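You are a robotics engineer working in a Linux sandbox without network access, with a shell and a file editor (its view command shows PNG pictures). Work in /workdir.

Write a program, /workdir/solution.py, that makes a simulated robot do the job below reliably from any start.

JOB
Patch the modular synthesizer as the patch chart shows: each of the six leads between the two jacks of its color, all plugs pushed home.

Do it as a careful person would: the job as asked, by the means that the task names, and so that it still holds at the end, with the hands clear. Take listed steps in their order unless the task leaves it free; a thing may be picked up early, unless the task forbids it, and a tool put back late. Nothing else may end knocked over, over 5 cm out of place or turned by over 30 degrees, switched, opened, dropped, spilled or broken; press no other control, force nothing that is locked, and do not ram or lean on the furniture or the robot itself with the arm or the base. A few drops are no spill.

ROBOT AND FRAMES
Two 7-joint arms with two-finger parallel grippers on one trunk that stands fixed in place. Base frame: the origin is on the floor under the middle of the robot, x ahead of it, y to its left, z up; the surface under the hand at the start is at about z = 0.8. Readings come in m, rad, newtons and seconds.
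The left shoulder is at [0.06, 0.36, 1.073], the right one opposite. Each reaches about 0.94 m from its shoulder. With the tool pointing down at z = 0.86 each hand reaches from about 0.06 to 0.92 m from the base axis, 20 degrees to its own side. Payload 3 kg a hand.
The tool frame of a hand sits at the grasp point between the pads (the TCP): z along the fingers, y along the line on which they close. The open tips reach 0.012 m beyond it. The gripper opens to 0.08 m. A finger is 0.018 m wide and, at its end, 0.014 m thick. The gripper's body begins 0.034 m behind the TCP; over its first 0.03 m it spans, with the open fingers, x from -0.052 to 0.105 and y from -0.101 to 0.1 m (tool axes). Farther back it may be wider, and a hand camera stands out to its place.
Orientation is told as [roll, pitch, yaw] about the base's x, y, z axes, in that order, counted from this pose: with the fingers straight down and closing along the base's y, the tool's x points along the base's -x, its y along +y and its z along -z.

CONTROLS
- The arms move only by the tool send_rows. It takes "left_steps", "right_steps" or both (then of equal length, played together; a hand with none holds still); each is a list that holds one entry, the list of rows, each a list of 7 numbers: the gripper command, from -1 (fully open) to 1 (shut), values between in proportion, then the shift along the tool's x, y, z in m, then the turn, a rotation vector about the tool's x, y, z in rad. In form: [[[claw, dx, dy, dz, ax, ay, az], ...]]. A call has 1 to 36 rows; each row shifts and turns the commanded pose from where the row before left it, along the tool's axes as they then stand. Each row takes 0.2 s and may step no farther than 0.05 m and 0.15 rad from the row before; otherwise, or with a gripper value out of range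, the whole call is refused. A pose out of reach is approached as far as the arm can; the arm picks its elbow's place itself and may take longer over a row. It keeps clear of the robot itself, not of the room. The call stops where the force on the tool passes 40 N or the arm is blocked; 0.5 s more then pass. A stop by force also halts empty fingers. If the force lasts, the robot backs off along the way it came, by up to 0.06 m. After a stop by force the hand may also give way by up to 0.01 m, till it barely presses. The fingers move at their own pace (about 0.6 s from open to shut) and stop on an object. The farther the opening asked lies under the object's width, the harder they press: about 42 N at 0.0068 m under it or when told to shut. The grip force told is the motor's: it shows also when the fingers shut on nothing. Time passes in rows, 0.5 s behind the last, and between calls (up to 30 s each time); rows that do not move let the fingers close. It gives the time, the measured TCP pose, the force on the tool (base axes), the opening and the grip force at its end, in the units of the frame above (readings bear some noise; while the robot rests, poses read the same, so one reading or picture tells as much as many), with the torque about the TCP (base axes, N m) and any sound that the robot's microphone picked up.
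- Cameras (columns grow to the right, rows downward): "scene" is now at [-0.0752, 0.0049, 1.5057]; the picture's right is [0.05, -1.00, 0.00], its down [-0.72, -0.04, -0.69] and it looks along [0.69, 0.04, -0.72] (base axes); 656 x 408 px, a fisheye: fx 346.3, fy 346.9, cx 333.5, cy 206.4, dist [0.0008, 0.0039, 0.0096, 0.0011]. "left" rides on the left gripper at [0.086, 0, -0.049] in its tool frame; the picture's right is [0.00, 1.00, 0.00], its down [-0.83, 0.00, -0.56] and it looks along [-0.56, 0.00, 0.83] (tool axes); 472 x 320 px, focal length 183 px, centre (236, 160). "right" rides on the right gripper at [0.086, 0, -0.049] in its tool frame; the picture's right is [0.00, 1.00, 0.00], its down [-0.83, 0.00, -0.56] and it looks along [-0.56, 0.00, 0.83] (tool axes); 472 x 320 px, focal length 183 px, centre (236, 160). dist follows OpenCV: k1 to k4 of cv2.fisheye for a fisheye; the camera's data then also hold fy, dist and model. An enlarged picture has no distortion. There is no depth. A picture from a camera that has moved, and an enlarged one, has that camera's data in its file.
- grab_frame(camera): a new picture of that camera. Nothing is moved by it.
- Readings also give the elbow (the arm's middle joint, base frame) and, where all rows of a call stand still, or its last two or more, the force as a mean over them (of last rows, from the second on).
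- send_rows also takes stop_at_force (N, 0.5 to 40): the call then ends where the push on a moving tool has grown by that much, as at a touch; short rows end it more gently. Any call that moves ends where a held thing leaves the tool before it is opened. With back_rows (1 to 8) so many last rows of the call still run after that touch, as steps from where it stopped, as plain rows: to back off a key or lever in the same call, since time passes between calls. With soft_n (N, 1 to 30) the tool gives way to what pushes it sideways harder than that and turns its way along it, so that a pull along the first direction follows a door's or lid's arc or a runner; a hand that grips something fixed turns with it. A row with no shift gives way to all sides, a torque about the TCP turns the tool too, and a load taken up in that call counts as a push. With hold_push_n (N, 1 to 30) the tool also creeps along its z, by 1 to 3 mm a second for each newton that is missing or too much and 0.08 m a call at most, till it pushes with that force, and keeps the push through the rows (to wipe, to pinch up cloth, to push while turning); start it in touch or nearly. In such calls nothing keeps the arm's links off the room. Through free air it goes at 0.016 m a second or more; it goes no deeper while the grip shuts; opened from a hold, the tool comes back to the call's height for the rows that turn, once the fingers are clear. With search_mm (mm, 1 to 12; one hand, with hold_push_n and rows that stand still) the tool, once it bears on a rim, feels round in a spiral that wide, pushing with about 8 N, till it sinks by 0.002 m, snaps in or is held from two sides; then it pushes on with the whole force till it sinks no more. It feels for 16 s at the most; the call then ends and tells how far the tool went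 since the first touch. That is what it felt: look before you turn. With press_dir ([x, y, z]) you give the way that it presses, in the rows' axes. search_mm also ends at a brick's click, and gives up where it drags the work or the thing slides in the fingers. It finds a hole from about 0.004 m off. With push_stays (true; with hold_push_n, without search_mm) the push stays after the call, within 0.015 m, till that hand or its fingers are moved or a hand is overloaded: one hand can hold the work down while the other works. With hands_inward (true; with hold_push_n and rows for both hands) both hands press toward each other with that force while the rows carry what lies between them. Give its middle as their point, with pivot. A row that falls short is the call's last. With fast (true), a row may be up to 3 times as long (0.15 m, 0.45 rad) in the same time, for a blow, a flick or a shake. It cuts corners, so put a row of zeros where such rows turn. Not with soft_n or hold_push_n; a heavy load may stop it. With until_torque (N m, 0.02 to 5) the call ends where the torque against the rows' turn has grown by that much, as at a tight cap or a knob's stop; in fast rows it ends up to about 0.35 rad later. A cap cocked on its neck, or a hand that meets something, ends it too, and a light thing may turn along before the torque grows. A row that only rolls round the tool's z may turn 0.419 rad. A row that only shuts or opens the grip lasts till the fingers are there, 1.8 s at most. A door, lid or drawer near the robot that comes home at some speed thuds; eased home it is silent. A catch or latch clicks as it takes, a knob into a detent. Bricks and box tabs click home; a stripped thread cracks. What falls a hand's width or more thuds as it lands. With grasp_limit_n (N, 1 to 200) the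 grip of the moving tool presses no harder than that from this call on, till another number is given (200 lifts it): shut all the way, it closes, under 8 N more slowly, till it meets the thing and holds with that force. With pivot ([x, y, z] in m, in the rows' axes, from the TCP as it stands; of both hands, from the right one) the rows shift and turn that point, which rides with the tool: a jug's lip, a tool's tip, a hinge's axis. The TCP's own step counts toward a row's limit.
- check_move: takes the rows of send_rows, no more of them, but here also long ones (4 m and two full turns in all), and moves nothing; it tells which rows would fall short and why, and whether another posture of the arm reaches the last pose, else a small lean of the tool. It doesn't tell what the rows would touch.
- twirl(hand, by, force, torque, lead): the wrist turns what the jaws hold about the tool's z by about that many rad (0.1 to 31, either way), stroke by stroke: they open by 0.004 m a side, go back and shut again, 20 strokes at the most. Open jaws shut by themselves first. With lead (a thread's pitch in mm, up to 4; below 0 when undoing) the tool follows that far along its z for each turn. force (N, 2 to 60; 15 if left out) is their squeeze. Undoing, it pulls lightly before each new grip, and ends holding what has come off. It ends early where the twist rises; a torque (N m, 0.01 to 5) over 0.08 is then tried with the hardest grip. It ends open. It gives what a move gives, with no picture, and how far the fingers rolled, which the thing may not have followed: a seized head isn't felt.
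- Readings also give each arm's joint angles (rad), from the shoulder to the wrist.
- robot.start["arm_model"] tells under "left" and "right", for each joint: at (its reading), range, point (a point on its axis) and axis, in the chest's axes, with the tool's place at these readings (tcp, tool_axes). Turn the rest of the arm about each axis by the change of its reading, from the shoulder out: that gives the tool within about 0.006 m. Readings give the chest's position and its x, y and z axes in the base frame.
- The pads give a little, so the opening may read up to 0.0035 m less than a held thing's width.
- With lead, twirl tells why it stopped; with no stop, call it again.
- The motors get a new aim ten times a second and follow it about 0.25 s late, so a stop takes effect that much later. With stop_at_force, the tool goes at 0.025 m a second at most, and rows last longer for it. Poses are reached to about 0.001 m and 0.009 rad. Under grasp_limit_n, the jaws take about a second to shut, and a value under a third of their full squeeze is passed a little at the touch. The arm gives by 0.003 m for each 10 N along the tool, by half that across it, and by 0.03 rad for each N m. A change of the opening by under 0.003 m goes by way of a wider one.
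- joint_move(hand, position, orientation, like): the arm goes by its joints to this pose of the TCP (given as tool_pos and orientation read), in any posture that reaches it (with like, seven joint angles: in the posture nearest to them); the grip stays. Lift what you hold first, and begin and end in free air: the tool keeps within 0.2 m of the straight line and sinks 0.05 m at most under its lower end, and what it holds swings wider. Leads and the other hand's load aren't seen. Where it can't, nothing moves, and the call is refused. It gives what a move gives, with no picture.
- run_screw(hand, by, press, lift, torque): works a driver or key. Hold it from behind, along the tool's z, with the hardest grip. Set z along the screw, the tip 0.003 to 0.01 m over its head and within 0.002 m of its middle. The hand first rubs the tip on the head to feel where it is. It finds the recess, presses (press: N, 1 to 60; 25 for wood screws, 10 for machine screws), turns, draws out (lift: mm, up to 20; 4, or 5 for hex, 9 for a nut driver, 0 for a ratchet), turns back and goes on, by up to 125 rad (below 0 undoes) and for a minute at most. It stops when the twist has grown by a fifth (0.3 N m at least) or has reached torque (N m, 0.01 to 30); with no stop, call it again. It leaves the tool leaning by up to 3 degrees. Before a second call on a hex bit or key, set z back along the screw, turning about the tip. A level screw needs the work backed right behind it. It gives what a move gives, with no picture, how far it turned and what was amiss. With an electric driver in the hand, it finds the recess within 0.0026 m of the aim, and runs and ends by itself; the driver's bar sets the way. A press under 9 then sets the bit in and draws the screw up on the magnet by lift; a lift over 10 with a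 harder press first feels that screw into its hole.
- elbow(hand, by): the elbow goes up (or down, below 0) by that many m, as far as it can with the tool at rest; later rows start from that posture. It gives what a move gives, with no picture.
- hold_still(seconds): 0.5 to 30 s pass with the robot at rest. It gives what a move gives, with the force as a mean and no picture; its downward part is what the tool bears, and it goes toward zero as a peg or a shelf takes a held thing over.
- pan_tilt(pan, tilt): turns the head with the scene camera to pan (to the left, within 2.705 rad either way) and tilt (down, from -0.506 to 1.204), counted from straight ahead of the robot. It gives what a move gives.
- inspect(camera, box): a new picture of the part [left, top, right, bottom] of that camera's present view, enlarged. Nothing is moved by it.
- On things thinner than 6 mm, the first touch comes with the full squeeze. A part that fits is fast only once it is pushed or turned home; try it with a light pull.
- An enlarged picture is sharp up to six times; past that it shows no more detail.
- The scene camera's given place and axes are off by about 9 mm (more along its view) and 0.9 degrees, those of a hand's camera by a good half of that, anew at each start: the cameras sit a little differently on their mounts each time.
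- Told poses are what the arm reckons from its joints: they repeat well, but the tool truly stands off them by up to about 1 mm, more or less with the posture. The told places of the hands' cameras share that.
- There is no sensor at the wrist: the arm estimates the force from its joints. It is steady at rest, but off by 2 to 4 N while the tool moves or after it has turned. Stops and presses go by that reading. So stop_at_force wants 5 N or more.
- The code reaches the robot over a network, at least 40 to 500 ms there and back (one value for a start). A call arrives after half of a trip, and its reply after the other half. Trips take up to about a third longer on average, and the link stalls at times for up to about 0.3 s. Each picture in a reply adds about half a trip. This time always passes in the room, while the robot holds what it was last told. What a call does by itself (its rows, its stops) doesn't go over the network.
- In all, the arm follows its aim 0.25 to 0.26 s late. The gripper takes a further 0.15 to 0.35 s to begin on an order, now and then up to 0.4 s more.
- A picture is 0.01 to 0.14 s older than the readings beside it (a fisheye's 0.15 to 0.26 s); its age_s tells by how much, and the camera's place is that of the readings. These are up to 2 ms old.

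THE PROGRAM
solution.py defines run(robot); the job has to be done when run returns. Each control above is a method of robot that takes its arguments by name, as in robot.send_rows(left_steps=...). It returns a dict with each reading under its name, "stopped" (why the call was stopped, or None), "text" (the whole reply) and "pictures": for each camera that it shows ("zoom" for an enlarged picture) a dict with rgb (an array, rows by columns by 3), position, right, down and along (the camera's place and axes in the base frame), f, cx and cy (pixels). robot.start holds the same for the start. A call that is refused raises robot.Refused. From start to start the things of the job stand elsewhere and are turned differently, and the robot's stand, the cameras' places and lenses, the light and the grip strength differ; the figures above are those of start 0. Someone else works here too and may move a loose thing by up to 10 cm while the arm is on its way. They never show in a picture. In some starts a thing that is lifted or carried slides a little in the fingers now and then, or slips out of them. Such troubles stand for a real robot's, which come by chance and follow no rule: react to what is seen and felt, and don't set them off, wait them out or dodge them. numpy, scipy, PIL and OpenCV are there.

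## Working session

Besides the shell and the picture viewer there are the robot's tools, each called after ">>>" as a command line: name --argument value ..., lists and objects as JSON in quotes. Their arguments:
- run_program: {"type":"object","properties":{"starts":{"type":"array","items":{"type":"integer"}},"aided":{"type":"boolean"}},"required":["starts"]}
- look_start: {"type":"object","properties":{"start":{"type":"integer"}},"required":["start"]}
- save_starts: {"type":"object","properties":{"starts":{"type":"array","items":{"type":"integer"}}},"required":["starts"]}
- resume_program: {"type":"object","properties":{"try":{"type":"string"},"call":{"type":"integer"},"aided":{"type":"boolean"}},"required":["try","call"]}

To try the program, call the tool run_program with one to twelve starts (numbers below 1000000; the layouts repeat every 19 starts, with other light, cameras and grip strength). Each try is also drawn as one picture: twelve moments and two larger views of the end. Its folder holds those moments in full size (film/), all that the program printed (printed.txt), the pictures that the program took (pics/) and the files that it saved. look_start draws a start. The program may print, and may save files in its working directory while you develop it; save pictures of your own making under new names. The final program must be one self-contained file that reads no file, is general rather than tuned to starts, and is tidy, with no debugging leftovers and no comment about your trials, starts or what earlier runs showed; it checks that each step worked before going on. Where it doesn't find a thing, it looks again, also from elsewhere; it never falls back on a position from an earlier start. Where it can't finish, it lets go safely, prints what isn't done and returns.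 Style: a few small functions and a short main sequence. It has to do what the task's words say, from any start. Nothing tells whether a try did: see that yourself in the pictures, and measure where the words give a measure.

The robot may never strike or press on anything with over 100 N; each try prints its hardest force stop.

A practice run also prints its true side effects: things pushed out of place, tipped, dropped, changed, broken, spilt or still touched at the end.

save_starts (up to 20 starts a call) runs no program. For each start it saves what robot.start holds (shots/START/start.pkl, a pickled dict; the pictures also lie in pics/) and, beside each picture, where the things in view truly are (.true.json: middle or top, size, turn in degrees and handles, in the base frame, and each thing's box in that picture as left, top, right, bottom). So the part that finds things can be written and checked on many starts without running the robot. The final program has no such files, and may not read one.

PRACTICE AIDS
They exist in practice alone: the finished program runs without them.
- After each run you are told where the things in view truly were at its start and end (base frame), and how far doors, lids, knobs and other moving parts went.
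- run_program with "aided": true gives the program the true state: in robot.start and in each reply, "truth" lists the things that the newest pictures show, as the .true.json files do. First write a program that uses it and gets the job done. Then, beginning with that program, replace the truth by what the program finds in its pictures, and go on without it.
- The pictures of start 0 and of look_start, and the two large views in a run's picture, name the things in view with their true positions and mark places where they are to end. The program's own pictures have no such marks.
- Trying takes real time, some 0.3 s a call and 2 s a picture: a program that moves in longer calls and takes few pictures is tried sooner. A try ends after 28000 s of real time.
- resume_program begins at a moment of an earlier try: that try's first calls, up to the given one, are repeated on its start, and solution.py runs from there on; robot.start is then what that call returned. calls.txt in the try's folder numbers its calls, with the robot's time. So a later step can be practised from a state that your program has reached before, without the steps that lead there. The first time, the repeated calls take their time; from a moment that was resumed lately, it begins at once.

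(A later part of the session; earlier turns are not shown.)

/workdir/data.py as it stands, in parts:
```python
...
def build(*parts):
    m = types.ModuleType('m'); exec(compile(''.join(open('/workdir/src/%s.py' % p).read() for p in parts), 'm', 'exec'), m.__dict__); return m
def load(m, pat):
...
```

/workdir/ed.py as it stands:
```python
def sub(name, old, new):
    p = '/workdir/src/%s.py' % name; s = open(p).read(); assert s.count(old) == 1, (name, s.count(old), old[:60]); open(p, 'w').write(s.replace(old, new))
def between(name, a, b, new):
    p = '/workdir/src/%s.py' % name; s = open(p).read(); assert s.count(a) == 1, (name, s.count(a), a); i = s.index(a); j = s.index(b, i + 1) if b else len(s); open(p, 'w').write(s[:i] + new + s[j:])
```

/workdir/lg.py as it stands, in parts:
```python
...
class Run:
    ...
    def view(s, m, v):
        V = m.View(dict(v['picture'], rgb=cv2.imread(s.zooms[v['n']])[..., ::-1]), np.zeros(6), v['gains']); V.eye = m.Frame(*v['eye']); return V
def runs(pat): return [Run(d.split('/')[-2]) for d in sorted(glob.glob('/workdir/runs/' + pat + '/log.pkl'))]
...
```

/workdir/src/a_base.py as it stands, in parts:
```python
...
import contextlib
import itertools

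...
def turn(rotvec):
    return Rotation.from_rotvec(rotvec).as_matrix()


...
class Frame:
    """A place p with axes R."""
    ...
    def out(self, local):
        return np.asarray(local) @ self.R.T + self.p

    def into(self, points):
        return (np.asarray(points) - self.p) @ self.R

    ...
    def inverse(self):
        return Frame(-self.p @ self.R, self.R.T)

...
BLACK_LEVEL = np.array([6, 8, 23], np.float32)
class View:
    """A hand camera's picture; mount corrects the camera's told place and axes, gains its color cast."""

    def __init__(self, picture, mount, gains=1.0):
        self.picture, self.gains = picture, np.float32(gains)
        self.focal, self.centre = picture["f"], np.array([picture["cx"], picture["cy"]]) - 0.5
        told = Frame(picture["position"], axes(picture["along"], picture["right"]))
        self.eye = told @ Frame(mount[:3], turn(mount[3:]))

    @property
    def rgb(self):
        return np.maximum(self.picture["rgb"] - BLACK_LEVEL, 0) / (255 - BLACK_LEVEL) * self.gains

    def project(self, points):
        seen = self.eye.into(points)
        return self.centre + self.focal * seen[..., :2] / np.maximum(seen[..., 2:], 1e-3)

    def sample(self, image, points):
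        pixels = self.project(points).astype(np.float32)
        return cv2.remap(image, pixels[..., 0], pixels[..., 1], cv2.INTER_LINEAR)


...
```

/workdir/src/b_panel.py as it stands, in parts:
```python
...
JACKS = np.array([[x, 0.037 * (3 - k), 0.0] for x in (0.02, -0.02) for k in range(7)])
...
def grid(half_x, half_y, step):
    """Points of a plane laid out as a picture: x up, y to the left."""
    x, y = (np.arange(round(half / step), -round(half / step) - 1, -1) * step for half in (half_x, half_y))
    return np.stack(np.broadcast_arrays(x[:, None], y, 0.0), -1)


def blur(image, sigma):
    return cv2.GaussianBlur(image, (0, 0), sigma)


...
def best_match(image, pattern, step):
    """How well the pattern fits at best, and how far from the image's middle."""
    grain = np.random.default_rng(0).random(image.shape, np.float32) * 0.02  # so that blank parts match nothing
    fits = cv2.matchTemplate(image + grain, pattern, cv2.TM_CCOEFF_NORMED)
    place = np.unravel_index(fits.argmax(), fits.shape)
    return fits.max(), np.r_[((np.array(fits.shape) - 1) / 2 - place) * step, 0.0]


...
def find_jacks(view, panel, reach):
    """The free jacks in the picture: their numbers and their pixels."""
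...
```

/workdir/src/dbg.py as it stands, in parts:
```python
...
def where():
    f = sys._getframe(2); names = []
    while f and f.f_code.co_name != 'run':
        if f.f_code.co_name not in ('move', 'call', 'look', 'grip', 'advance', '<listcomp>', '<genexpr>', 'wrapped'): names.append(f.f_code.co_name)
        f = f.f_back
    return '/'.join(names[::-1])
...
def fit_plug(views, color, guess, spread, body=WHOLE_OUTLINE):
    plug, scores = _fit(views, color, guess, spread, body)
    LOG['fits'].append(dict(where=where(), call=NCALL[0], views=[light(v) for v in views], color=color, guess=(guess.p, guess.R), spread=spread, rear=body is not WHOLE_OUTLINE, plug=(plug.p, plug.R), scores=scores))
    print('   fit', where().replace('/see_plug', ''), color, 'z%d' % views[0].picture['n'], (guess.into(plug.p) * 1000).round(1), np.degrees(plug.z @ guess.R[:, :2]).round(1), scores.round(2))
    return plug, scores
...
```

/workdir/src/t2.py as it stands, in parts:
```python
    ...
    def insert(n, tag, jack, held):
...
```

View /workdir/my/a.png

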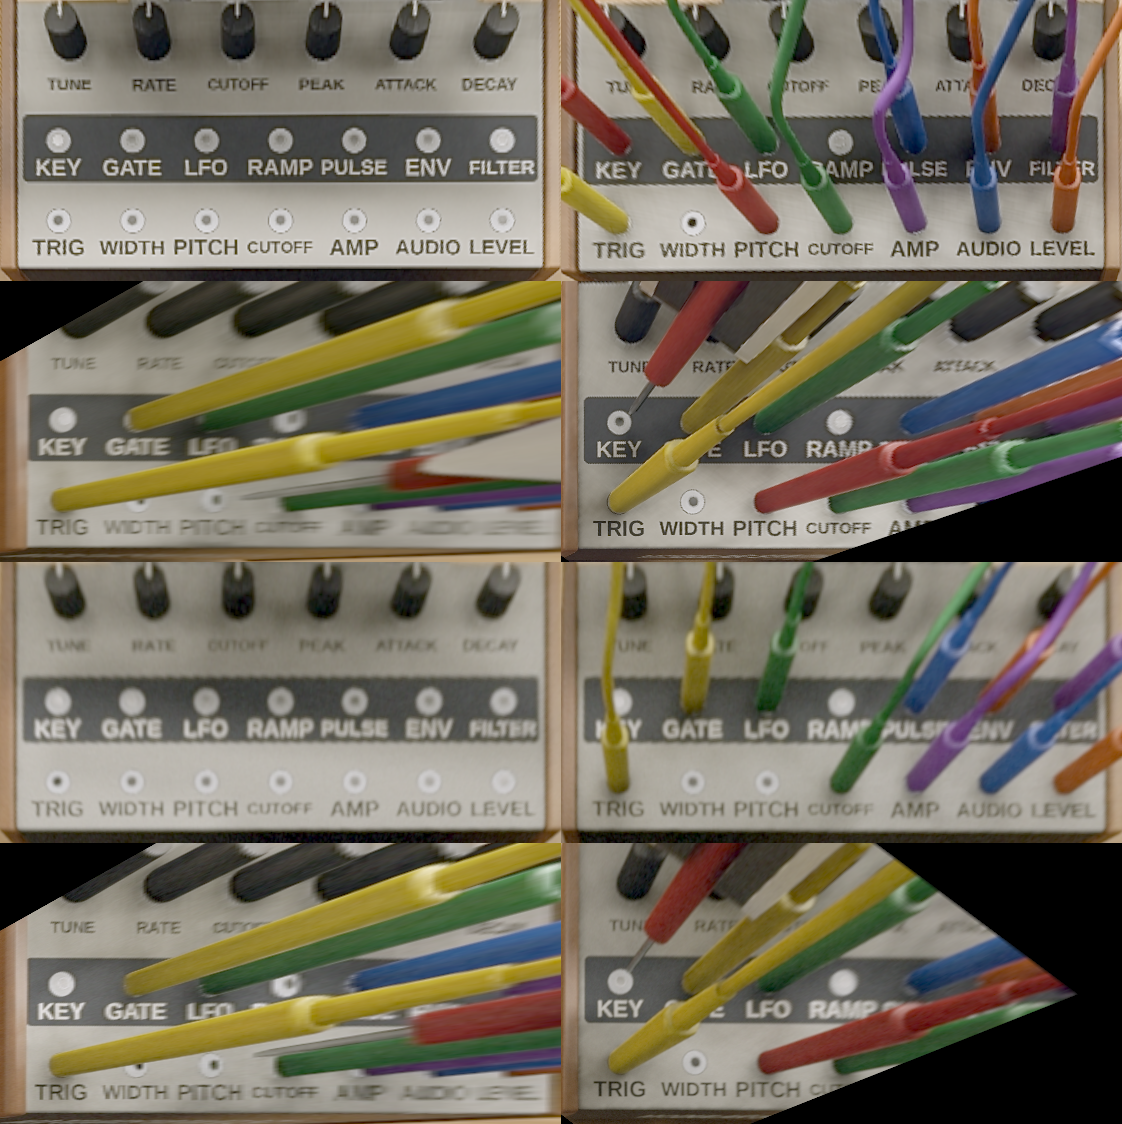

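```bash
cd /workdir && cat > my/p2.py <<'E'
import sys; sys.path.insert(0,'/workdir')
from lg import *
from data import build
from scipy.optimize import least_squares
m=build('a_base','b_panel','b_plug')
np.set_printoptions(precision=2)
ZL=float(sys.argv[1])
LAB=np.r_[m.JACKS-[0.0135,0,0], m.KNOBS-[0.021,0,0]]+[0,0,ZL]
def labels(V,P,pats,reach):
    g=V.rgb.mean(2); out=[]
    for l,p in zip(LAB,pats):
        im=m.blur(V.sample(g,P.out(l+m.grid(0.005+reach,0.015+reach,0.00025))),2)
        out.append(m.best_match(im,p,0.00025))
    return np.array([o[0] for o in out]),np.array([o[1] for o in out])
for r in runs(sys.argv[2]):
    print(r.name)
    f=r.log['refits'][0]; V=r.view(m,f['views'][0]); P=m.Frame(*f['new'])
    pats=[m.blur(V.sample(V.rgb.mean(2),P.out(l+m.grid(0.005,0.015,0.00025))),1) for l in LAB]
    for f in r.log['refits'][1:]:
        P=m.Frame(*(f['new'] or f['panel']))
        for v in f['views']:
            V=r.view(m,v); s,sh=labels(V,P,pats,0.008)
            ok=s>0.72; near=np.linalg.norm(sh,axis=1)<0.004
            n,px=m.find_jacks(V,P,0.008)
            js=[]
            for k,p in zip(n,px):
                d=V.eye.R@np.r_[(p-V.centre)/V.focal,1]; e=P.into(V.eye.p); d=d@P.R; js.append(e-d*e[2]/d[2]-m.JACKS[k])
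            e=P.into(V.eye.p)
            print(f['where'][-11:].ljust(11),'z%3d'%v['n'],'eye',(e*100).round().astype(int),'ok',(ok&near).sum(),'bad',(ok&~near).sum(),'maxbad %.2f'%np.r_[s[~near],0].max(),'medgood %.2f'%np.median(np.r_[s[ok&near],0]),'lab',np.median(sh[ok&near],0)[:2]*1000 if (ok&near).any() else '', 'jack',len(n),np.median(js,0)[:2]*1000 if js else '')
E
python my/p2.py 0 '017_start70' ; python my/p2.py 0 '017_start21' | head -24
```

```text
017_start70
plug_in     z 26 eye [ -7 -12   0] ok 0 bad 0 maxbad 0.21 medgood 0.00 lab  jack 0 
plug_in     z 27 eye [-2 17  7] ok 11 bad 0 maxbad 0.08 medgood 0.90 lab [ 0.   -1.25] jack 8 [ 0.13 -2.13]
plug_in     z 35 eye [-12  -4   6] ok 9 bad 0 maxbad 0.51 medgood 0.94 lab [1.75 0.25] jack 6 [2.5  0.37]
plug_in     z 36 eye [-6 25  7] ok 9 bad 9 maxbad 0.91 medgood 0.92 lab [ 0.5 -3. ] jack 8 [ 1.25 -4.5 ]
watch_panel z 40 eye [-17   2  19] ok 18 bad 0 maxbad 0.45 medgood 0.96 lab [-0.25  0.  ] jack 10 [0.25 0.  ]
plug_in     z 53 eye [-12 -11   0] ok 0 bad 0 maxbad 0.20 medgood 0.00 lab  jack 0 
plug_in     z 54 eye [-6 17  7] ok 12 bad 0 maxbad 0.37 medgood 0.90 lab [ 0.   -1.75] jack 3 [ 0.75 -2.  ]
plug_in     z 60 eye [-8 -8  7] ok 4 bad 0 maxbad 0.28 medgood 0.93 lab [1.63 0.75] jack 4 [2.25 0.62]
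plug_in     z 61 eye [-2 21  7] ok 12 bad 2 maxbad 0.83 medgood 0.90 lab [-0.25 -2.62] jack 7 [ 0.25 -3.  ]
watch_panel z 65 eye [-17   2  20] ok 17 bad 0 maxbad 0.00 medgood 0.96 lab [-0.5  0. ] jack 9 [0. 0.]
plug_in     z 78 eye [-11  -8   0] ok 0 bad 0 maxbad 0.24 medgood 0.00 lab  jack 0 
plug_in     z 79 eye [-6 21  7] ok 14 bad 0 maxbad 0.19 medgood 0.89 lab [ 0.12 -2.25] jack 5 [ 0.75 -2.5 ]
plug_in     z 85 eye [-6  2  7] ok 5 bad 0 maxbad 0.47 medgood 0.90 lab [ 0.75 -0.25] jack 3 [ 1.5  -0.25]
plug_in     z 86 eye [-2 25  7] ok 10 bad 5 maxbad 0.90 medgood 0.91 lab [-0.12 -3.  ] jack 9 [ 0.25 -3.  ]
watch_panel z 90 eye [-16   0  19] ok 17 bad 0 maxbad 0.49 medgood 0.93 lab [-0.5  0. ] jack 8 [0.13 0.  ]
plug_in     z103 eye [-8  7  0] ok 0 bad 0 maxbad 0.19 medgood 0.00 lab  jack 0 
plug_in     z104 eye [-2 36  7] ok 8 bad 8 maxbad 0.86 medgood 0.83 lab [ 0.   -3.12] jack 6 [ 0.12 -4.25]
plug_in     z110 eye [-12  11   7] ok 4 bad 0 maxbad 0.53 medgood 0.95 lab [ 2.38 -0.75] jack 2 [ 2.87 -0.87]
plug_in     z111 eye [-6 40  7] ok 0 bad 11 maxbad 0.91 medgood 0.00 lab  jack 3 [ 1.  -6.5]
watch_panel z115 eye [-17   2  20] ok 15 bad 0 maxbad 0.55 medgood 0.92 lab [-0.25  0.  ] jack 6 [0. 0.]
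plug_in     z128 eye [-12   0   1] ok 0 bad 0 maxbad 0.52 medgood 0.00 lab  jack 0 
plug_in     z129 eye [-6 29  7] ok 10 bad 1 maxbad 0.86 medgood 0.88 lab [ 0.12 -2.38] jack 5 [ 0.75 -3.75]
plug_in     z135 eye [-8  3  7] ok 6 bad 0 maxbad 0.53 medgood 0.94 lab [1.63 0.12] jack 5 [2.   0.25]
plug_in     z136 eye [-2 32  7] ok 12 bad 3 maxbad 0.82 medgood 0.87 lab [-0.5  -3.12] jack 2 [-0.25 -3.62]
watch_panel z141 eye [-14   2  23] ok 10 bad 0 maxbad 0.00 medgood 0.80 lab [-0.5 -0.5] jack 4 [-0.12 -0.25]
watch_panel z143 eye [-14  -9  23] ok 3 bad 0 maxbad 0.47 medgood 0.77 lab [-0.25 -0.5 ] jack 4 [0.13 0.  ]
watch_panel z144 eye [-17  10  20] ok 12 bad 0 maxbad 0.60 medgood 0.86 lab [-0.5   0.25] jack 3 [0.25 0.25]
plug_in     z155 eye [-11   4   1] ok 0 bad 0 maxbad 0.56 medgood 0.00 lab  jack 0 
plug_in     z156 eye [-6 32  7] ok 10 bad 0 maxbad 0.60 medgood 0.87 lab [-1. -2.] jack 2 [-0.75 -2.62]
plug_in     z162 eye [-6 17  7] ok 6 bad 0 maxbad 0.50 medgood 0.90 lab [ 0.25 -0.75] jack 3 [ 0.75 -0.75]
plug_in     z163 eye [-2 40  7] ok 5 bad 5 maxbad 0.82 medgood 0.86 lab [-0.5  -3.75] jack 1 [-0.25 -3.5 ]
017_start21
plug_in     z 26 eye [ -7 -11   1] ok 1 bad 1 maxbad 0.78 medgood 0.41 lab [-1.75  0.5 ] jack 2 [-0.37  0.38]
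plug_in     z 27 eye [-2 17  7] ok 12 bad 0 maxbad 0.70 medgood 0.90 lab [ 0.5  -2.62] jack 10 [ 0.13 -3.25]
plug_in     z 37 eye [-11  -4   7] ok 6 bad 0 maxbad 0.54 medgood 0.95 lab [0.38 0.12] jack 4 [-0.13  0.13]
plug_in     z 38 eye [-6 25  7] ok 16 bad 0 maxbad 0.30 medgood 0.89 lab [ 0.5  -1.75] jack 8 [ 0.5  -1.87]
watch_panel z 42 eye [-17   2  20] ok 18 bad 0 maxbad 0.00 medgood 0.96 lab [0. 0.] jack 12 [-0.25 -0.  ]
plug_in     z 55 eye [-11 -11   1] ok 0 bad 1 maxbad 0.76 medgood 0.00 lab  jack 1 [-2.   0.5]
plug_in     z 56 eye [-6 17  7] ok 13 bad 0 maxbad 0.30 medgood 0.90 lab [ 0.75 -2.  ] jack 5 [ 0.5  -2.25]
plug_in     z 62 eye [-8 -7  8] ok 6 bad 0 maxbad 0.26 medgood 0.77 lab [0.25 0.  ] jack 4 [-0.13  0.25]
plug_in     z 63 eye [-2 21  7] ok 13 bad 1 maxbad 0.87 medgood 0.90 lab [ 0.75 -2.25] jack 8 [ 0.5  -2.88]
watch_panel z 67 eye [-17   2  20] ok 17 bad 0 maxbad 0.00 medgood 0.96 lab [0. 0.] jack 10 [-0.25 -0.  ]
plug_in     z 82 eye [-11  -7   1] ok 0 bad 0 maxbad 0.50 medgood 0.00 lab  jack 0 
plug_in     z 83 eye [-6 21  7] ok 14 bad 0 maxbad 0.31 medgood 0.87 lab [ 0.75 -2.25] jack 5 [ 0.5 -2. ]
plug_in     z 89 eye [-5  2  8] ok 7 bad 0 maxbad 0.47 medgood 0.86 lab [0.25 0.5 ] jack 2 [0.25 0.25]
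plug_in     z 90 eye [-2 25  7] ok 13 bad 3 maxbad 0.89 medgood 0.89 lab [ 0.5 -2.5] jack 9 [ 0.25 -2.5 ]
watch_panel z 94 eye [-17   2  20] ok 17 bad 0 maxbad 0.58 medgood 0.95 lab [-0.25  0.  ] jack 8 [-0.25 -0.  ]
plug_in     z107 eye [-7  7  1] ok 0 bad 0 maxbad 0.64 medgood 0.00 lab  jack 0 
plug_in     z108 eye [-2 36  7] ok 7 bad 7 maxbad 0.84 medgood 0.85 lab [ 0.5  -2.75] jack 7 [-0. -4.]
plug_in     z114 eye [-11  11   8] ok 4 bad 0 maxbad 0.60 medgood 0.96 lab [-0.25  0.5 ] jack 1 [-0.5  0.5]
plug_in     z115 eye [-6 40  7] ok 4 bad 6 maxbad 0.92 medgood 0.84 lab [ 1.   -3.12] jack 3 [ 1.25 -4.75]
watch_panel z119 eye [-17   2  20] ok 17 bad 0 maxbad 0.55 medgood 0.91 lab [-0.25  0.  ] jack 6 [-0.25 -0.  ]
plug_in     z131 eye [-11   0   1] ok 0 bad 0 maxbad 0.62 medgood 0.00 lab  jack 0 
plug_in     z132 eye [-6 29  7] ok 9 bad 2 maxbad 0.84 medgood 0.87 lab [ 0.5  -1.75] jack 4 [ 0.63 -3.13]
plug_in     z138 eye [-7  4  8] ok 8 bad 0 maxbad 0.55 medgood 0.93 lab [-0.62 -0.25] jack 5 [-0.75  0.25]
```

```bash
cd /workdir && cat > my/p3.py <<'E'
import sys; sys.path.insert(0,'/workdir')
from lg import *
np.set_printoptions(precision=1)
for r in runs(sys.argv[1]):
    print(r.name); C=r.log['calls']; i=0
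    while i<len(C):
        if C[i]['where'].endswith('push_home'):
            j=i
            while C[j]['where'].endswith('push_home'): j+=1
            end=np.array(C[j-1]['right_tool_pos'])
            print(C[i]['n'],' | '.join('%s %s%s'%((np.array(c['right_tool_pos'])-end)*1000,np.round(c['right_ft_force']).astype(int),' SNAP' if 'snap' in c['text'] else '') for c in C[i:j]))
            i=j
        i+=1
E
python my/p3.py '017_start[57]*'; python - <<'E'
import sys; sys.path.insert(0,'/workdir')
from lg import *
r=Run('017_start70')
for c in r.log['calls']:
    if 'felt' in c['text'] or 'sank' in c['text']: print(c['n'],[l for l in c['text'].split('\n') if not l.startswith(('left','right','chest','head '))]); break
print(c.keys())
E
grep -l "pop" runs/*/printed.txt
```

```text
017_start57
90 [ 0.  -0.2  6.8] [2 2 4] | [ 0.  -0.1  0. ] [ 2  0 20] SNAP | [0. 0. 0.] [0 0 0]
112 [-0.1 -0.4  8.2] [2 1 4] | [0.1 0.2 0. ] [-3 -2 20] SNAP | [0. 0. 0.] [2 2 3]
164 [0.  0.  7.8] [4 0 2] | [0. 0. 0.] [ 4 -2 21] SNAP | [0. 0. 0.] [4 1 0]
186 [-0.8 -0.1  7.8] [1 0 3] | [-0.1  0.   0. ] [ 0 -2 17] SNAP | [0. 0. 0.] [2 0 0]
242 [ 0.3 -1.8 15.3] [1 0 2] | [-0.4 -0.3  1.9] [1 0 0] SNAP | [0. 0. 0.] [ 1 -2 21] | [0. 0. 0.] [ 1 -1  0]
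265 [ 0.  -1.   7.8] [3 0 4] | [ 0.  -0.1  0. ] [ 0  1 18] SNAP | [0. 0. 0.] [1 1 2]
317 [-0.2  1.2 13.3] [ 1 -1  0] | [ 0.3 -0.3  1.1] [2 0 0] SNAP | [ 0.   0.1 -0.1] [ 0 -1 13] | [0. 0. 0.] [3 3 0]
340 [-0.8 -0.4  7.8] [0 4 1] | [0.  0.1 0. ] [ 1  1 16] SNAP | [0. 0. 0.] [-1  4  2]
392 [0.2 0.  7.4] [ 2 -3  2] | [0. 0. 0.] [ 2 -6 21] SNAP | [0. 0. 0.] [ 2 -4  0]
414 [ 0.   1.6 14.5] [0 1 1] | [-1.4  0.2  5.6] [1 0 0] | [-0.1  0.1 -0.1] [ 1 -2 15] SNAP | [0. 0. 0.] [1 0 1]
466 [0.1 0.5 6.7] [2 3 2] | [0.1 0.2 0. ] [ 1  1 22] SNAP | [0. 0. 0.] [4 6 0]
488 [ 0.2 -0.1  8.3] [2 1 4] | [0.  0.1 0. ] [-1  1 17] SNAP | [0. 0. 0.] [2 5 0]
017_start70
88 [ 1.1 -4.2 13.9] [ 1 -1  2] | [0.2 0.1 0. ] [ 1 -1  0] SNAP | [0.  0.1 0. ] [ 3 -4 25] | [0. 0. 0.] [ 4 -1  0]
119 [-1.4  0.1  9.1] [-1 -1  7] | [ 0.  -0.2  0. ] [ 0 -4 19] SNAP | [0. 0. 0.] [-1 -1  5]
171 [ 0.3 -0.1  5.4] [ 2 -1  2] | [0. 0. 0.] [ 4 -2 30] SNAP | [0. 0. 0.] [4 0 0]
193 [-0.3  0.6  7.8] [ 4 -1  4] | [ 0.3  0.2 -0.1] [ 2 -5 23] SNAP | [0. 0. 0.] [ 8 -4  2]
245 [ 0.3 -0.1  4.3] [2 3 0] | [0.  0.1 0. ] [ 4  2 29] SNAP | [0. 0. 0.] [0 5 0]
267 [ 0.3 -0.3  7.3] [4 4 4] | [ 0.3  0.1 -0.2] [-1  2 21] SNAP | [0. 0. 0.] [5 3 1]
319 [-1.1 -1.3 13.5] [2 0 2] | [ 0.1 -0.1  0.3] [1 1 3] SNAP | [ 0.   0.  -0.1] [ 2 -2 30] | [0. 0. 0.] [1 0 1]
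342 [-0.4 -0.2  6. ] [2 3 6] | [0.  0.1 0. ] [ 2 -1 26] SNAP | [0. 0. 0.] [2 2 4]
394 [ 0.2  1.  13.5] [ 1 -1  2] | [ 0.2 -0.2  0.3] [1 2 3] SNAP | [ 0.   0.  -0.1] [ 1 -2 30] | [0. 0. 0.] [1 0 3]
417 [ 0.4 -0.5 13.2] [0 0 0] | [-0.4 -0.3  0.4] [ 1  0 -1] SNAP | [-0.1  0.  -0.1] [-5 -3 20] | [0. 0. 0.] [-1  0  1]
480 [ 1.2  1.5 13.6] [1 0 2] | [ 0.3 -0.3  0.2] [1 1 3] SNAP | [ 0.   0.  -0.1] [ 2 -1 30] | [0. 0. 0.] [0 2 3]
503 [ 0.3 -1.1  7.2] [ 2 -1  2] | [ 0.3 -0.2  0.3] [-1 -3 23] SNAP | [0. 0. 0.] [ 0 -1  2]
89 ['t: 158.9', 'the right tool went since the first touch: [-0.0004, 0.0038, -0.0138]', 'heard: snap', 'stopped in row 3 (right hand): it sank and bears again, or is held from two sides; the commanded pose is now the measured one']
dict_keys(['n', 'control', 'where', 'zoom', 'stopped', 'text', 't', 'left_tool_pos', 'left_orientation', 'left_ft_force', 'left_mean force', 'left_moment', 'left_finger_gap', 'left_finger_force', 'left_joint angles', 'left_elbow', 'right_tool_pos', 'right_orientation', 'right_ft_force', 'right_mean force', 'right_moment', 'right_finger_gap', 'right_finger_force', 'right_joint angles', 'right_elbow', "right joints allow a turn about the tool's z of", 'the right tool went since the first touch', 'chest position', 'chest axes', 'head pan, tilt', 'heard', 'stopped in row 3 (right hand)'])
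runs/010_start0/printed.txt
runs/013_start0/printed.txt
runs/013_start2/printed.txt
runs/014_start0/printed.txt
runs/014_start6/printed.txt
```

```bash
cd /workdir && python lg.py c 017_start70 258 282 right; python lg.py z 017_start70 3 0.85 84-85 87-90
```

```text
258 456.1 plug_in/carry send_ r [ 0.509 -0.319  0.899] F[2.5, 2.1, 1.3] g0.0108 q[-1.5  0.2  1.6  2.6 -0.7  0.4  1.2]
262 463.8 plug_in send_ r [ 0.602 -0.373  0.885] F[0.7, 1.5, -0.2] g0.0108 q[-1.   0.4  1.   2.3 -0.9  0.6  1.2]
267 469.1 plug_in/push_home send_ r [ 0.602 -0.371  0.873] F[3.7, 4.1, 3.7] g0.0108 q[-1.   0.5  0.9  2.3 -1.   0.6  1.2]
268 471.0 plug_in/push_home send_ r [ 0.602 -0.37   0.866] F[-0.6, 2.0, 20.8] g0.0108 q[-1.   0.5  0.9  2.3 -1.   0.6  1.3]
269 472.1 plug_in/push_home send_ r [ 0.602 -0.37   0.866] F[5.3, 3.2, 1.1] g0.0108 q[-1.   0.5  0.9  2.3 -1.   0.6  1.3]
270 473.9 plug_in send_ r [ 0.602 -0.37   0.866] F[1.4, 0.0, 2.3] g0.0166 q[-1.   0.5  0.9  2.3 -1.   0.6  1.3]
273 480.4 plug_in/back_out send_ r [ 0.509 -0.319  0.889] F[-0.2, -0.1, -0.5] g0.0168 q[-1.3  0.1  1.3  2.6 -0.7  0.4  1.2]
276 484.1 step_back send_ r [ 0.48  -0.322  0.93 ] F[0.9, 0.9, -2.1] g0.0168 q[-2.   0.4  2.   2.7 -0.9  0.6  1.3]
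279 490.0 park send_ r [ 0.48  -0.321  0.929] F[0.2, -0.5, 0.7] g0.0168 q[-2.   0.4  2.   2.7 -0.9  0.6  1.3]
280 491.6 park joint r [ 0.48  -0.322  0.929] F[-1.2, -0.7, 0.6] g0.0168 q[-2.   0.4  2.   2.7 -0.9  0.6  1.3]
281 494.5 park send_ r [ 0.448 -0.599  1.103] F[0.0, 2.5, -1.2] g0.0168 q[-2.2  1.   2.   2.2 -0.9  1.5  0.1]
282 495.7 park joint r [ 0.449 -0.6    1.101] F[0.6, 0.4, -0.9] g0.0168 q[-2.2  1.1  2.   2.2 -0.9  1.6  0.2]
```

View /workdir/my/a.png

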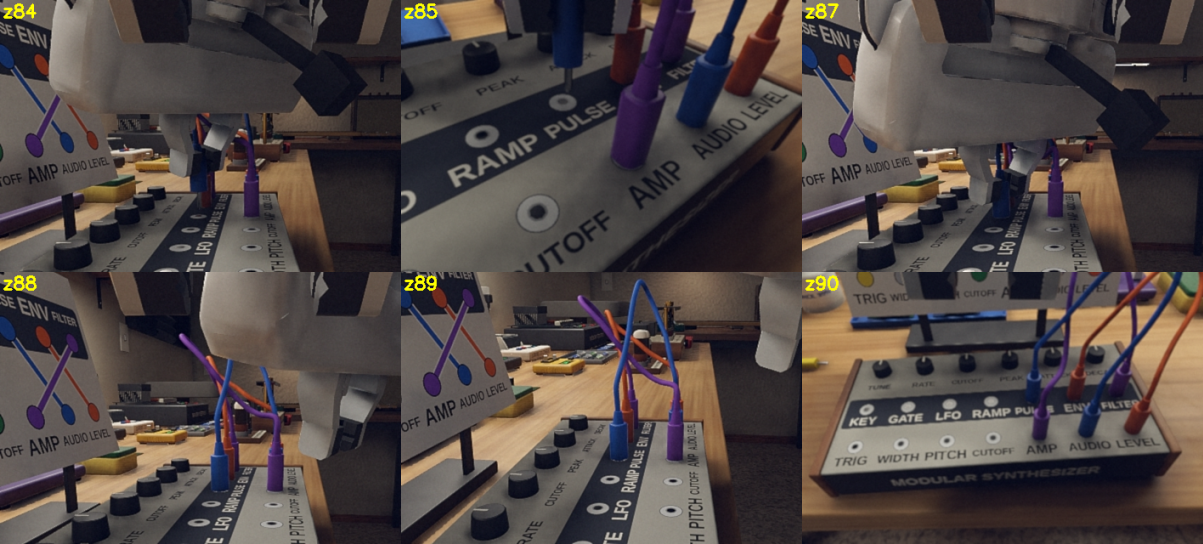

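```bash
cd /workdir && for s in 70 57 63 21; do echo == $s; grep -E "^-- plug_in|fit plug_in|jacks \[[0-9]+, |pushed|since the first" runs/017_start$s/printed.txt | sed 's/ #[0-9]* t .*//; s/.*since the first.*/SEARCH/; s/fit plug_in [a-z]* //; s/-- plug_in/\n/; s/\(pushed \[[^]]*\]\).*/\1/' | awk '{ if ($0=="") printf "\n"; else printf "%s", $0 }' | sed -E 's/ +/ /g; s/([0-9]\.[0-9])[0-9]+/\1/g'; echo; done
```

```text
== 70

 purple 6 z24 [ 0.2 -1.7 0. ] [0.9 0.5] [0.3 0.6] jacks [0, 8] [-1.3 -0.4 0.5 1.5]SEARCH pushed [ 0.6 1.2 12.8]
 purple 11 z32 [-1.8 -1. 1.6] [3.2 0.1] [0.4 0.5] jacks [6, 8] [0.1 0.5 1.1 1.2] pushed [-0.8 -0.4 16.8]
 orange 13 z51 [ 0. 0.6 -0.1] [0.9 0.5] [0.5 0.5] jacks [0, 3] [-1.0 -0.9 0.4 -1.6] pushed [ 0.6 1.1 11.8]
 orange 5 z57 [-2.3 -0.2 0.3] [ 0. -0.7] [0.6 0.6] jacks [4, 7] [-0.3 1.1 1.1 4.8] pushed [ 0.7 -0.3 14.0]
 blue 12 z76 [-0.7 -0.2 -0.7] [ 0.5 -0.7] [0.6 0.4] jacks [0, 5] [-1.3 -0.8 0.6 1.1] pushed [ 0.4 1.1 11.2]
 blue 4 z82 [-0. -0.4 -0.5] [-0. 0.5] [0.6 0.5] jacks [3, 9] [-0.1 0.5 1.0 1.3 ] pushed [ 0.2 0.5 12.5]
 yellow 1 z101 [-0.2 -0.6 -0.9] [ 0.6 -0.4] [0.6 0.5] jacks [0, 6] [-1.4 -0.7 0.8 -0.7]SEARCH pushed [-0.4 0.8 12.8]
 yellow 7 z107 [-3. -0.4 0.5] [-2.4 0.6] [0.7 0.5] jacks [2, 3] [ 0.1 0.8 1.2 -1.6] pushed [-0.4 0.2 13.5]
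 green 10 z126 [ 0.3 1.4 -0.2] [-0.3 0.1] [0.3 0.6] jacks [0, 5] [-1.5 -0.6 0.7 0.5]SEARCH pushed [ 0.5 0.9 13.2]
 green 2 z132 [-1.7 0.3 0.3] [ 3.7 -0. ] [0.4 0.6] jacks [5, 2] [ 0.0 0.7 1.0 -1.6]SEARCH pushed [-0.4 0.4 13.9]
 red 9 z153 [-0.1 -0.6 1.8] [ 0.7 -0.1] [0.4 0.5] jacks [0, 2] noneSEARCH pushed [ 1.8 -0.3 13.1 ]
 red 0 z159 [ 0.2 0.5 -0.7] [-2.1 -0. ] [0.5 0.5] jacks [3, 1] [-0.4 -0.0 0.4 0.8] pushed [ 0.9 1.2 13.1]
== 57

 purple 6 z26 [-0.5 -1.1 -0.6] [-0.2 -0. ] [0.5 0.6] jacks [0, 8] [-0.3 -0.8 0.5 -0.1] pushed [-0.7 0.6 14.2 ]
 purple 11 z32 [-1.6 -1. -1.1] [-2.6 0.2] [0.6 0.4] jacks [3, 11] [-0.3 0.0 0.6 1.0] pushed [-0.4 0.7 15.2]
 orange 13 z51 [ 0. -0.1 -0.1] [0.4 0.6] [0.6 0.5] jacks [1, 6] [-0.5 -0.3 0.5 -0.0] pushed [-0.0 0.1 14.3]
 orange 5 z57 [-2.2 -0.3 -0.6] [-2.5 1.1] [0.5 0.5] jacks [4, 8] [ 0.3 -0.1 0.5 -1.5] pushed [-0.3 0.5 14.0]
 blue 12 z78 [-1.8 -1.1 -0.9] [3.3 0.8] [0.6 0.5] jacks [0, 7] [-0.1 -0.8 0.3 1.4]SEARCH pushed [-1.1 1.2 14.7]
 blue 4 z84 [-2.1 -0. 0.4] [-5.6 0.9] [0.7 0.4] jacks [3, 9] [-0.0 0.9 0.7 -0.6] pushed [-0.4 0.7 13.7]
 yellow 1 z103 [-1. 0.3 0.7] [ 0.7 -0. ] [0.7 0.4] jacks [5, 4] [-0.4 -0.3 0.1 -1.2]SEARCH pushed [ 0.3 -0.6 14.9 ]
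 yellow 7 z109 [-2.3 -1.6 0.2] [-0.2 0.7] [0.8 0.4] jacks [1, 3] [-0.4 0.2 0.7 -0.7] pushed [-1.1 0.1 14.7]
 green 10 z128 [-0.1 0.1 0.3] [ 0.2 -0. ] [0.4 0.6] jacks [3, 5] [-0.1 -0.4 0.3 1.1] pushed [ 0.6 0.0 12.9]
 green 2 z134 [-1.6 0.3 0. ] [-1.5 0.7] [0.5 0.6] jacks [4, 1] [-0.0 0.1 0.0 -0.4]SEARCH pushed [ 0.7 0.4 14.9]
 red 9 z152 [ 0.1 -2.9 -0.5] [1.1 0.2] [0.5 0.5] jacks [0, 1] none pushed [-0.1 -0.2 14.1]
 red 0 z158 [ 2. -1.2 -1.9] [2. 0.6] [0.7 0.5] jacks [3, 1] [ 0.0 0.7 -0.0 -0.5] pushed [-1.1 -0.0 13.4]
== 63

 purple 6 z24 [ 1. 2.4 -0.7] [ 0.3 -0.8] [0.5 0.5] jacks [3, 9] [1.2 0.2 0.3 2.1]SEARCH pushed [-0.0 0.4 13.5]
 purple 11 z30 [-2. 0.1 -0.3] [-1.3 0.3] [0.6 0.5] jacks [3, 11] [-0.0 -0.3 0.4 -0.4 ] pushed [ 0.1 0.0 13.7]
 orange 13 z55 [ 1.1 -2.8 -0.3] [1.8 0.5] [0.8 0.5] jacks [0, 6] [ 0.8 -0.3 0.4 1.7 ] pushed [ 0.5 -0.2 13.5]
 orange 5 z61 [-1.4 -1. -0.2] [-1.7 0.2] [0.7 0.5] jacks [4, 8] [-0.2 0.3 0.2 -0.6] pushed [ 0.2 -0.4 14.3]
 blue 12 z80 [ 1.3 0.9 -0.2] [0.3 0.8] [0.6 0.6 ] jacks [0, 7] [ 0.7 -0.4 0.4 1.0]SEARCH pushed [ 0.4 0.1 13.6 ]
 blue 4 z86 [0.8 0.4 0. ] [-1.6 0.1] [0.8 0.6] jacks [3, 9] [-0.3 -0.0 0.3 -0.7] pushed [-0.4 0.4 14.2]
 yellow 1 z106 [-0.4 0.7 0.1] [2.2 0.1] [0.8 0.4] jacks [1, 6] [-0.0 -0.4 0.5 1.1] pushed [-0.5 0.4 13.4]
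 yellow 7 z112 [-2.4 0.1 0.2] [-1.2 1. ] [0.7 0.5] jacks [1, 3] [-0.0 0.0 0.2 -0.3] pushed [ 0.2 0.2 14.2]
 green 10 z131 [ 0.9 0.8 -0. ] [0.2 0.3] [0.5 0.5] jacks [2, 5] [ 0.6 -0.4 0.4 0.3]SEARCH pushed [ 0.6 -0.0 13.1]
 green 2 z137 [-2.4 -0.2 0.7] [-2.4 0.6] [0.6 0.5] jacks [5, 1] [-0.5 0.1 0.0 -0.4] pushed [-0.4 -0.2 14.0]
 red 9 z155 [1.5 0.2 0.7] [ 1.3 -0.2] [0.5 0.5] jacks [2, 1] [-0.1 -0.0 0.2 1.2] pushed [ 0.3 -0.2 13.1]
 red 0 z161 [-2.3 0.5 0.5] [-2.9 0.4] [0.6 0.5] jacks [2, 1] [-0.6 -0.1 0.0 0.2] pushed [-1.1 -0.0 14.4]
== 21

 purple 6 z24 [-0.8 1.4 0.2] [0.4 0.1] [0.4 0.7] jacks [2, 10] [-1.0 -0.0 0.8 -0.7] pushed [-0.1 0.9 13.7 ]
 purple 11 z34 [-2.8 0. -0.9] [-1.5 0.2] [0.6 0.4] jacks [4, 8] [-0.1 -0.0 0.3 0.4] pushed [-0.6 0.5 15.4]
 orange 13 z53 [-0.9 0.6 -0.4] [ 0.7 -0.9] [0.7 0.5] jacks [1, 5] [-1.3 0.0 0.5 -1.2] pushed [-0.3 0.4 13.8 ]
 orange 5 z59 [-4.2 0.6 0.1] [-1. -1.] [0.6 0.6] jacks [4, 8] [ 0.0 -0.1 0.6 -1.1] pushed [-0.5 0.7 14.1]
 blue 12 z80 [-0.4 0. 0.1] [0.3 0.3] [0.6 0.5] jacks [0, 5] [-0.7 -1.0 0.6 1.0]SEARCH pushed [ 0.4 1.5 13.7]
 blue 4 z86 [ 0.3 0.5 -0.3] [-2. 0.1] [0.6 0.5] jacks [2, 9] [-0.0 0.9 0.7 -0.6] pushed [ 0.9 0.5 13.9]
 yellow 1 z105 [-1.2 0.9 0.4] [2.8 0.8] [0.7 0.5] jacks [0, 7] [-1.0 -0.6 0.8 0.1] pushed [ 0.2 1.2 14.2]
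 yellow 7 z111 [-2.9 0.5 0.3] [-2.5 0.1] [0.7 0.4] jacks [1, 3] [ 0.1 1.0 0.5 -0.1] pushed [ 0.6 0.1 14.4]
 green 10 z129 [-0.4 -0.2 0.3] [ 0.6 -0.6] [0.5 0.5] jacks [0, 4] [-0.8 -0.7 0.6 1.2]SEARCH pushed [ 0.2 1.3 13.9]
 green 2 z135 [-4.6 0.2 -1.2] [-2.6 0.2] [0.5 0.5] jacks [5, 1] [-0.3 1.0 -0.3 -2.3] pushed [-0.6 0.0 13.7]
 red 9 z153 [-0.4 -0.3 -0.1] [-0.5 0.5] [0.4 0.5] jacks [0, 2] none pushed [ 0.5 0.0 13.7]
 red 0 z159 [-2.5 -0.7 -0.1] [-5.4 -0.1] [0.5 0.5] jacks [3, 1] [-0.1 0.0 0.2 1.1] pushed [ 0.0 0.1 14.0]
```

```bash
cd /workdir && cp -r src src_017 && cat > src/b_panel.py <<'E'
# ---------------------------------------------------------------- seeing the panel

# The panel's frame lies between the two rows of jacks: x to the back, y to the left.
JACKS = np.array([[x, 0.037 * (3 - k), 0.0] for x in (0.02, -0.02) for k in range(7)])
KNOBS = np.array([[0.069, 0.042 * (2.5 - k), 0.0] for k in range(6)])
LABELS = np.r_[JACKS - X * 0.0135, KNOBS - X * 0.021]
FINE = 0.00025  # a mark is a place on the panel and its picture, in pixels of this size


def grid(half_x, half_y, step):
    """Points of a plane laid out as a picture: x up, y to the left."""
    x, y = (np.arange(round(half / step), -round(half / step) - 1, -1) * step for half in (half_x, half_y))
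    return np.stack(np.broadcast_arrays(x[:, None], y, 0.0), -1)


def blur(image, sigma):
    return cv2.GaussianBlur(image, (0, 0), sigma)


def panel_print(points):
    """How bright the panel is at these points of its own frame."""
    jack, knob = (np.linalg.norm(points[..., None, :] - spots, axis=-1).min(-1) for spots in (JACKS, KNOBS))
    image = np.where((abs(points[..., 0] - 0.0155) < 0.0165) & (abs(points[..., 1]) < 0.128), 0.2, 0.8)
    image[jack < 0.006] = 0.9
    image[(jack < 0.0021) | (knob < 0.009)] = 0.15
    return image.astype(np.float32)


def jack_marks():
    return [(jack, blur(panel_print(jack + grid(0.0075, 0.0075, FINE)), 2.2)) for jack in JACKS]


def label_marks(views, panel):
    """The labels as these views of the empty panel show them; unlike the jacks, plugs don't hide them."""
    patches = [[view.sample(view.gray, panel.out(label + grid(0.005, 0.015, FINE))) for label in LABELS]
               for view in views]
    return list(zip(LABELS, np.median(patches, axis=0)))


def best_match(image, pattern, step):
    """How well the pattern fits at best, and how far from the image's middle."""
    grain = np.random.default_rng(0).random(image.shape, np.float32) * 0.02  # so that blank parts match nothing
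    fits = cv2.matchTemplate(image + grain, pattern, cv2.TM_CCOEFF_NORMED)
    place = np.unravel_index(fits.argmax(), fits.shape)
    return fits.max(), np.r_[((np.array(fits.shape) - 1) / 2 - place) * step, 0.0]


def find_panel(view, guess, reach):
    """The likeliest frame of the panel within reach of the guess, and its score."""
    def detail(image):
        return blur(np.log(image + 0.05), 0.7) - blur(np.log(image + 0.05), 6)

    pattern, found = detail(blur(panel_print(grid(0.09, 0.13, 0.0005)), 2)[::4, ::4])[:67], []
    for yaw in np.radians(np.arange(-24, 25, 2)):
        frame = Frame(guess.p, guess.R @ turn(Z * yaw))
        image = view.sample(view.gray, frame.out(X * 0.024 + grid(0.066 + reach, 0.13 + reach, 0.002)))
        score, shift = best_match(detail(image), pattern, 0.002)
        found.append((frame @ Frame(shift), score))
    return max(found, key=lambda match: match[1])


def find_marks(view, panel, marks, reach):
    """The places and the pixels of those marks that are seen within reach of where they should be."""
    matches = []
    for place, pattern in marks:
        points = panel.out(place + grid(*np.array(pattern.shape) // 2 * FINE + reach, FINE))
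        matches.append((place, *best_match(blur(view.sample(view.gray, points), 1.5), pattern, FINE)))
    places, scores, shifts = map(np.array, zip(*matches))
    agree = (np.linalg.norm(shifts[:, None] - shifts, axis=-1) < 0.005) & (scores > 0.72)
    kept = agree[agree.sum(1).argmax()]
    return places[kept], view.project(panel.out(places + shifts))[kept]


def mark_errors(view, panel, places, pixels):
    """By how many mm the marks are seen beside their places."""
    points = panel.out(places)
    return ((view.project(points) - pixels) * view.eye.into(points)[:, 2:] / view.focal * 1000).ravel()


def nudged(panel, by):
    return panel @ Frame(by[:3], turn(Z * by[3]))


def robust_fit(errors, stiffness):
    """The values that make the errors least, each drawn toward zero with its stiffness."""
    return least_squares(lambda values: np.concatenate(errors(values) + [values * stiffness]),
                         np.zeros(len(stiffness)), loss="soft_l1", x_scale=0.001).x


def refit_panel(views, panel, labels):
    """The panel's frame as the labels in these views give it, or None if too few are near their places."""
    sightings = [(view, find_marks(view, panel, labels, 0.01)) for view in views]
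    print('   marks', [len(j[0]) for _, j in sightings], end=' ')#DBG
    if sum(len(places) for _, (places, _) in sightings) < 4:
        return None
    by = robust_fit(lambda by: [mark_errors(view, nudged(panel, by), *seen) for view, seen in sightings], STIFF)
    print((by * 1000).round(1))#DBG
    return nudged(panel, by * [1, 1, 0, 1])


def calibrate(rig, sightings):
    """Fits the panel's place and both cameras' mounts to the sightings of the jacks; gives the worst misfit in mm."""
    def errors(by):
        panel, mounts = nudged(rig.panel, by), {rig.left: by[4:10], rig.right: by[10:]}
        return [mark_errors(View(picture, mounts[arm]), panel, *seen) for arm, picture, seen in sightings]

    by = robust_fit(errors, 4 * [20] + 12 * [200])
    worst = max(np.median(abs(misfit)) for misfit in errors(by))
    rig.panel, rig.left.mount, rig.right.mount = nudged(rig.panel, by), by[4:10], by[10:]
    print('(%d %.1f)' % (len(sightings[-1][2][0]), worst), end=' ')#DBG
    return worst


def color_gains(view, panel):
    """The gains that give the bare panel its usual, slightly warm gray."""
    gray = np.median(view.sample(view.rgb, panel.out(grid(0.01, 0.1, 0.002) - X * 0.015)), axis=(0, 1)) + 0.001
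    return np.array([1.05, 1.01, 0.94]) * gray.mean() / gray


E
python - <<'E'
from ed import *
sub('a_base','''    @property
    def rgb(self):
        return np.maximum(self.picture["rgb"] - BLACK_LEVEL, 0) / (255 - BLACK_LEVEL) * self.gains
''','''    @functools.cached_property
    def rgb(self):
        return np.maximum(self.picture["rgb"] - BLACK_LEVEL, 0) / (255 - BLACK_LEVEL) * self.gains

    @functools.cached_property
    def gray(self):
        return self.rgb.mean(2)
''')
sub('a_base','import itertools','import functools\nimport itertools')
E
ls runs/017_start70/pics | head; cat runs/017_start70/pics/001_zoom.json 2>/dev/null | head -40; head -12 runs/017_start70/printed.txt | cut -c1-250
```

```text
000_left.json
000_left.png
000_right.json
000_right.png
000_scene.json
000_scene.png
003_zoom.json
003_zoom.png
007_zoom.json
007_zoom.png
panel score 0.6801853
(14 0.1) (14 0.1) (14 0.1) (14 0.2) (14 0.1) (10 0.2) (14 0.2) chart misfit 0.86891174 [[0, 9], [5, 13], [1, 7], [2, 10], [4, 12], [6, 11]]
(14 0.2) (14 0.5) (7 0.8) (14 0.6) (9 0.9) (14 0.8) {'purple': [6, 11], 'orange': [13, 5], 'blue': [12, 4], 'yellow': [1, 7], 'green': [10, 2], 'red': [9, 0]}
===== purple
-- check_plugs #53 t 90.8
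panel score 0.714441
   jacks [12] [-1.328  0.157  0.385 -0.52 ]
   panel [0.5797, -0.3375, 0.8383] 6.78
plugged {}
-- pick_up purple #56 t 94.9
   fit pick_up/find_lying_plug/fit_lying_plug purple z17 [-0.1 -0.7 -2.1] [-0.  -0.9] [0.81]
   fit pick_up/find_lying_plug/fit_lying_plug purple z17 [0.1 0.4 7.1] [ 0. -2.] [0.67]
```

```bash
cd /workdir && cat > my/p4.py <<'E'
import sys, json, io, contextlib; sys.path.insert(0,'/workdir')
from lg import *
from data import build
from scipy.spatial.transform import Rotation
m=build('a_base','b_panel','b_plug'); m.print=lambda *a,**k:None
np.set_printoptions(precision=2)
def pic(r,n):
    d=json.load(open(r.zooms[n][:-3]+'json')); d['rgb']=cv2.imread(r.zooms[n])[...,::-1]; return d
class O: pass
res={}
for r in runs('017_*'):
    S=r.log['states'][min(r.log['states'])]; C={c['n']:c for c in r.log['calls']}
    def pose(c): return m.Frame(np.array(c['right_tool_pos'])+S['arms']['right']['bias'],Rotation.from_euler('xyz',c['right_orientation']).as_matrix()@m.DOWN)
    zs=[c['zoom'] for c in r.log['calls'] if c['control']=='inspect' and 'sight_jacks' in c['where']]
    rig=O(); rig.left=O(); rig.right=O(); rig.panel=m.Frame(*S['panel']); si=[]
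    for i,z in enumerate(zs):
        a='right' if i<7 else 'left'; p=pic(r,z)
        si.append((getattr(rig,a),p,m.find_marks(m.View(p,np.array(S['arms'][a]['mount'])),rig.panel,m.jack_marks(),0.006)))
    print(r.name,[len(s[2][0]) for s in si])
    w=m.calibrate(rig,si[:7]); P1,M1=rig.panel,rig.right.mount
    labels=m.label_marks([m.View(s[1],M1) for s in si[:7]],P1)
    pickle.dump(labels,open('/workdir/my/lab_%s.pk'%r.name,'wb'))
    L1=m.robust_fit(lambda by:[m.mark_errors(m.View(p,by),P1,*s) for _,p,s in si[7:]],6*[200])
    w2=m.calibrate(rig,si); print(' seq',M1*1000,L1*1000,'\n joint',rig.right.mount*1000,rig.left.mount*1000,(rig.panel.p-P1.p)*1000,w,w2)
    for var,(P0,MR,ML) in dict(joint=(rig.panel,rig.right.mount,rig.left.mount),seq=(P1,M1,L1)).items():
        def views(f): return [m.View(pic(r,v['n']),M,v['gains']) for v,M in zip(f['views'],(MR,ML))]
        grasps={}
        for f in r.log['fits']:
            if f['where']=='plug_in/see_plug':
                plug,_=m.fit_plug(views(f),f['color'],m.Frame(*f['plug']),f['spread']); grasps[f['call']]=pose(C[f['call']]).inverse()@plug
        fm=m.find_marks; cache={}
        def cached(view,*a):
            k=view.eye.p.tobytes()+view.centre.tobytes()
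            if k not in cache: cache[k]=fm(view,*a)
            return cache[k]
        m.find_marks=cached
        for st in ([500,500,1000,100],[500,1500,200,100],[200,200,200,100],[500,2500,200,300]):
            m.STIFF=st; P=P0; k=0
            for f in r.log['refits']:
                if 'watch' in f['where']:
                    m.STIFF=[200,200,200,100]; P=m.refit_panel(views(f),m.Frame(np.r_[f['panel'][0][:2],P0.p[2]],f['panel'][1]),labels) or P; m.STIFF=st
                    continue
                P=m.refit_panel(views(f),P,labels)
                n=f['call']+1
                while C[n+1]['where'].endswith('push_home'): n+=1
                g=grasps[max(c for c in grasps if c<n)]; tip=P.into((pose(C[n])@g).out([0,0,0.0245]))
                d=tip-m.JACKS[np.linalg.norm(m.JACKS-tip,axis=1).argmin()]
                res.setdefault((var,tuple(st),k%2),[]).append(d*1000); k+=1
        m.find_marks=fm
for k,v in sorted(res.items(),key=lambda x:x[0][2]):
    v=np.array(v); print(k,'mean',v.mean(0),'rms',np.sqrt((v[:,:2]**2).mean(0)),'max',np.linalg.norm(v[:,:2],axis=1).max().round(2))
E
time python my/p4.py
```

```text
017_start21 [14, 14, 14, 14, 14, 12, 14, 14, 14, 7, 14, 8, 14]
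 seq [-0.18  1.42  3.19 -1.73  0.07  1.84] [ 1.09 -2.49  4.51 -2.05 -2.61  0.05] 
 joint [ 0.1   1.47  3.26 -1.58 -0.56  1.46] [ 1.13 -2.69  4.57 -2.45 -2.39 -0.04] [ 0.06  0.16 -0.07] 0.175227738388772 0.4419633508320518Traceback (most recent call last):
  File "/workdir/my/p4.py", line 30, in <module>
    plug,_=m.fit_plug(views(f),f['color'],m.Frame(*f['plug']),f['spread']); grasps[f['call']]=pose(C[f['call']]).inverse()@plug
                                                                                              ~~~~^^^^^^^^^^^^^^
  File "/workdir/my/p4.py", line 13, in pose
    def pose(c): return m.Frame(np.array(c['right_tool_pos'])+S['arms']['right']['bias'],Rotation.from_euler('xyz',c['right_orientation']).as_matrix()@m.DOWN)
                                         ~^^^^^^^^^^^^^^^^^^
KeyError: 'right_tool_pos'

real	0m3.182s
user	0m2.867s
sys	0m0.288s
```

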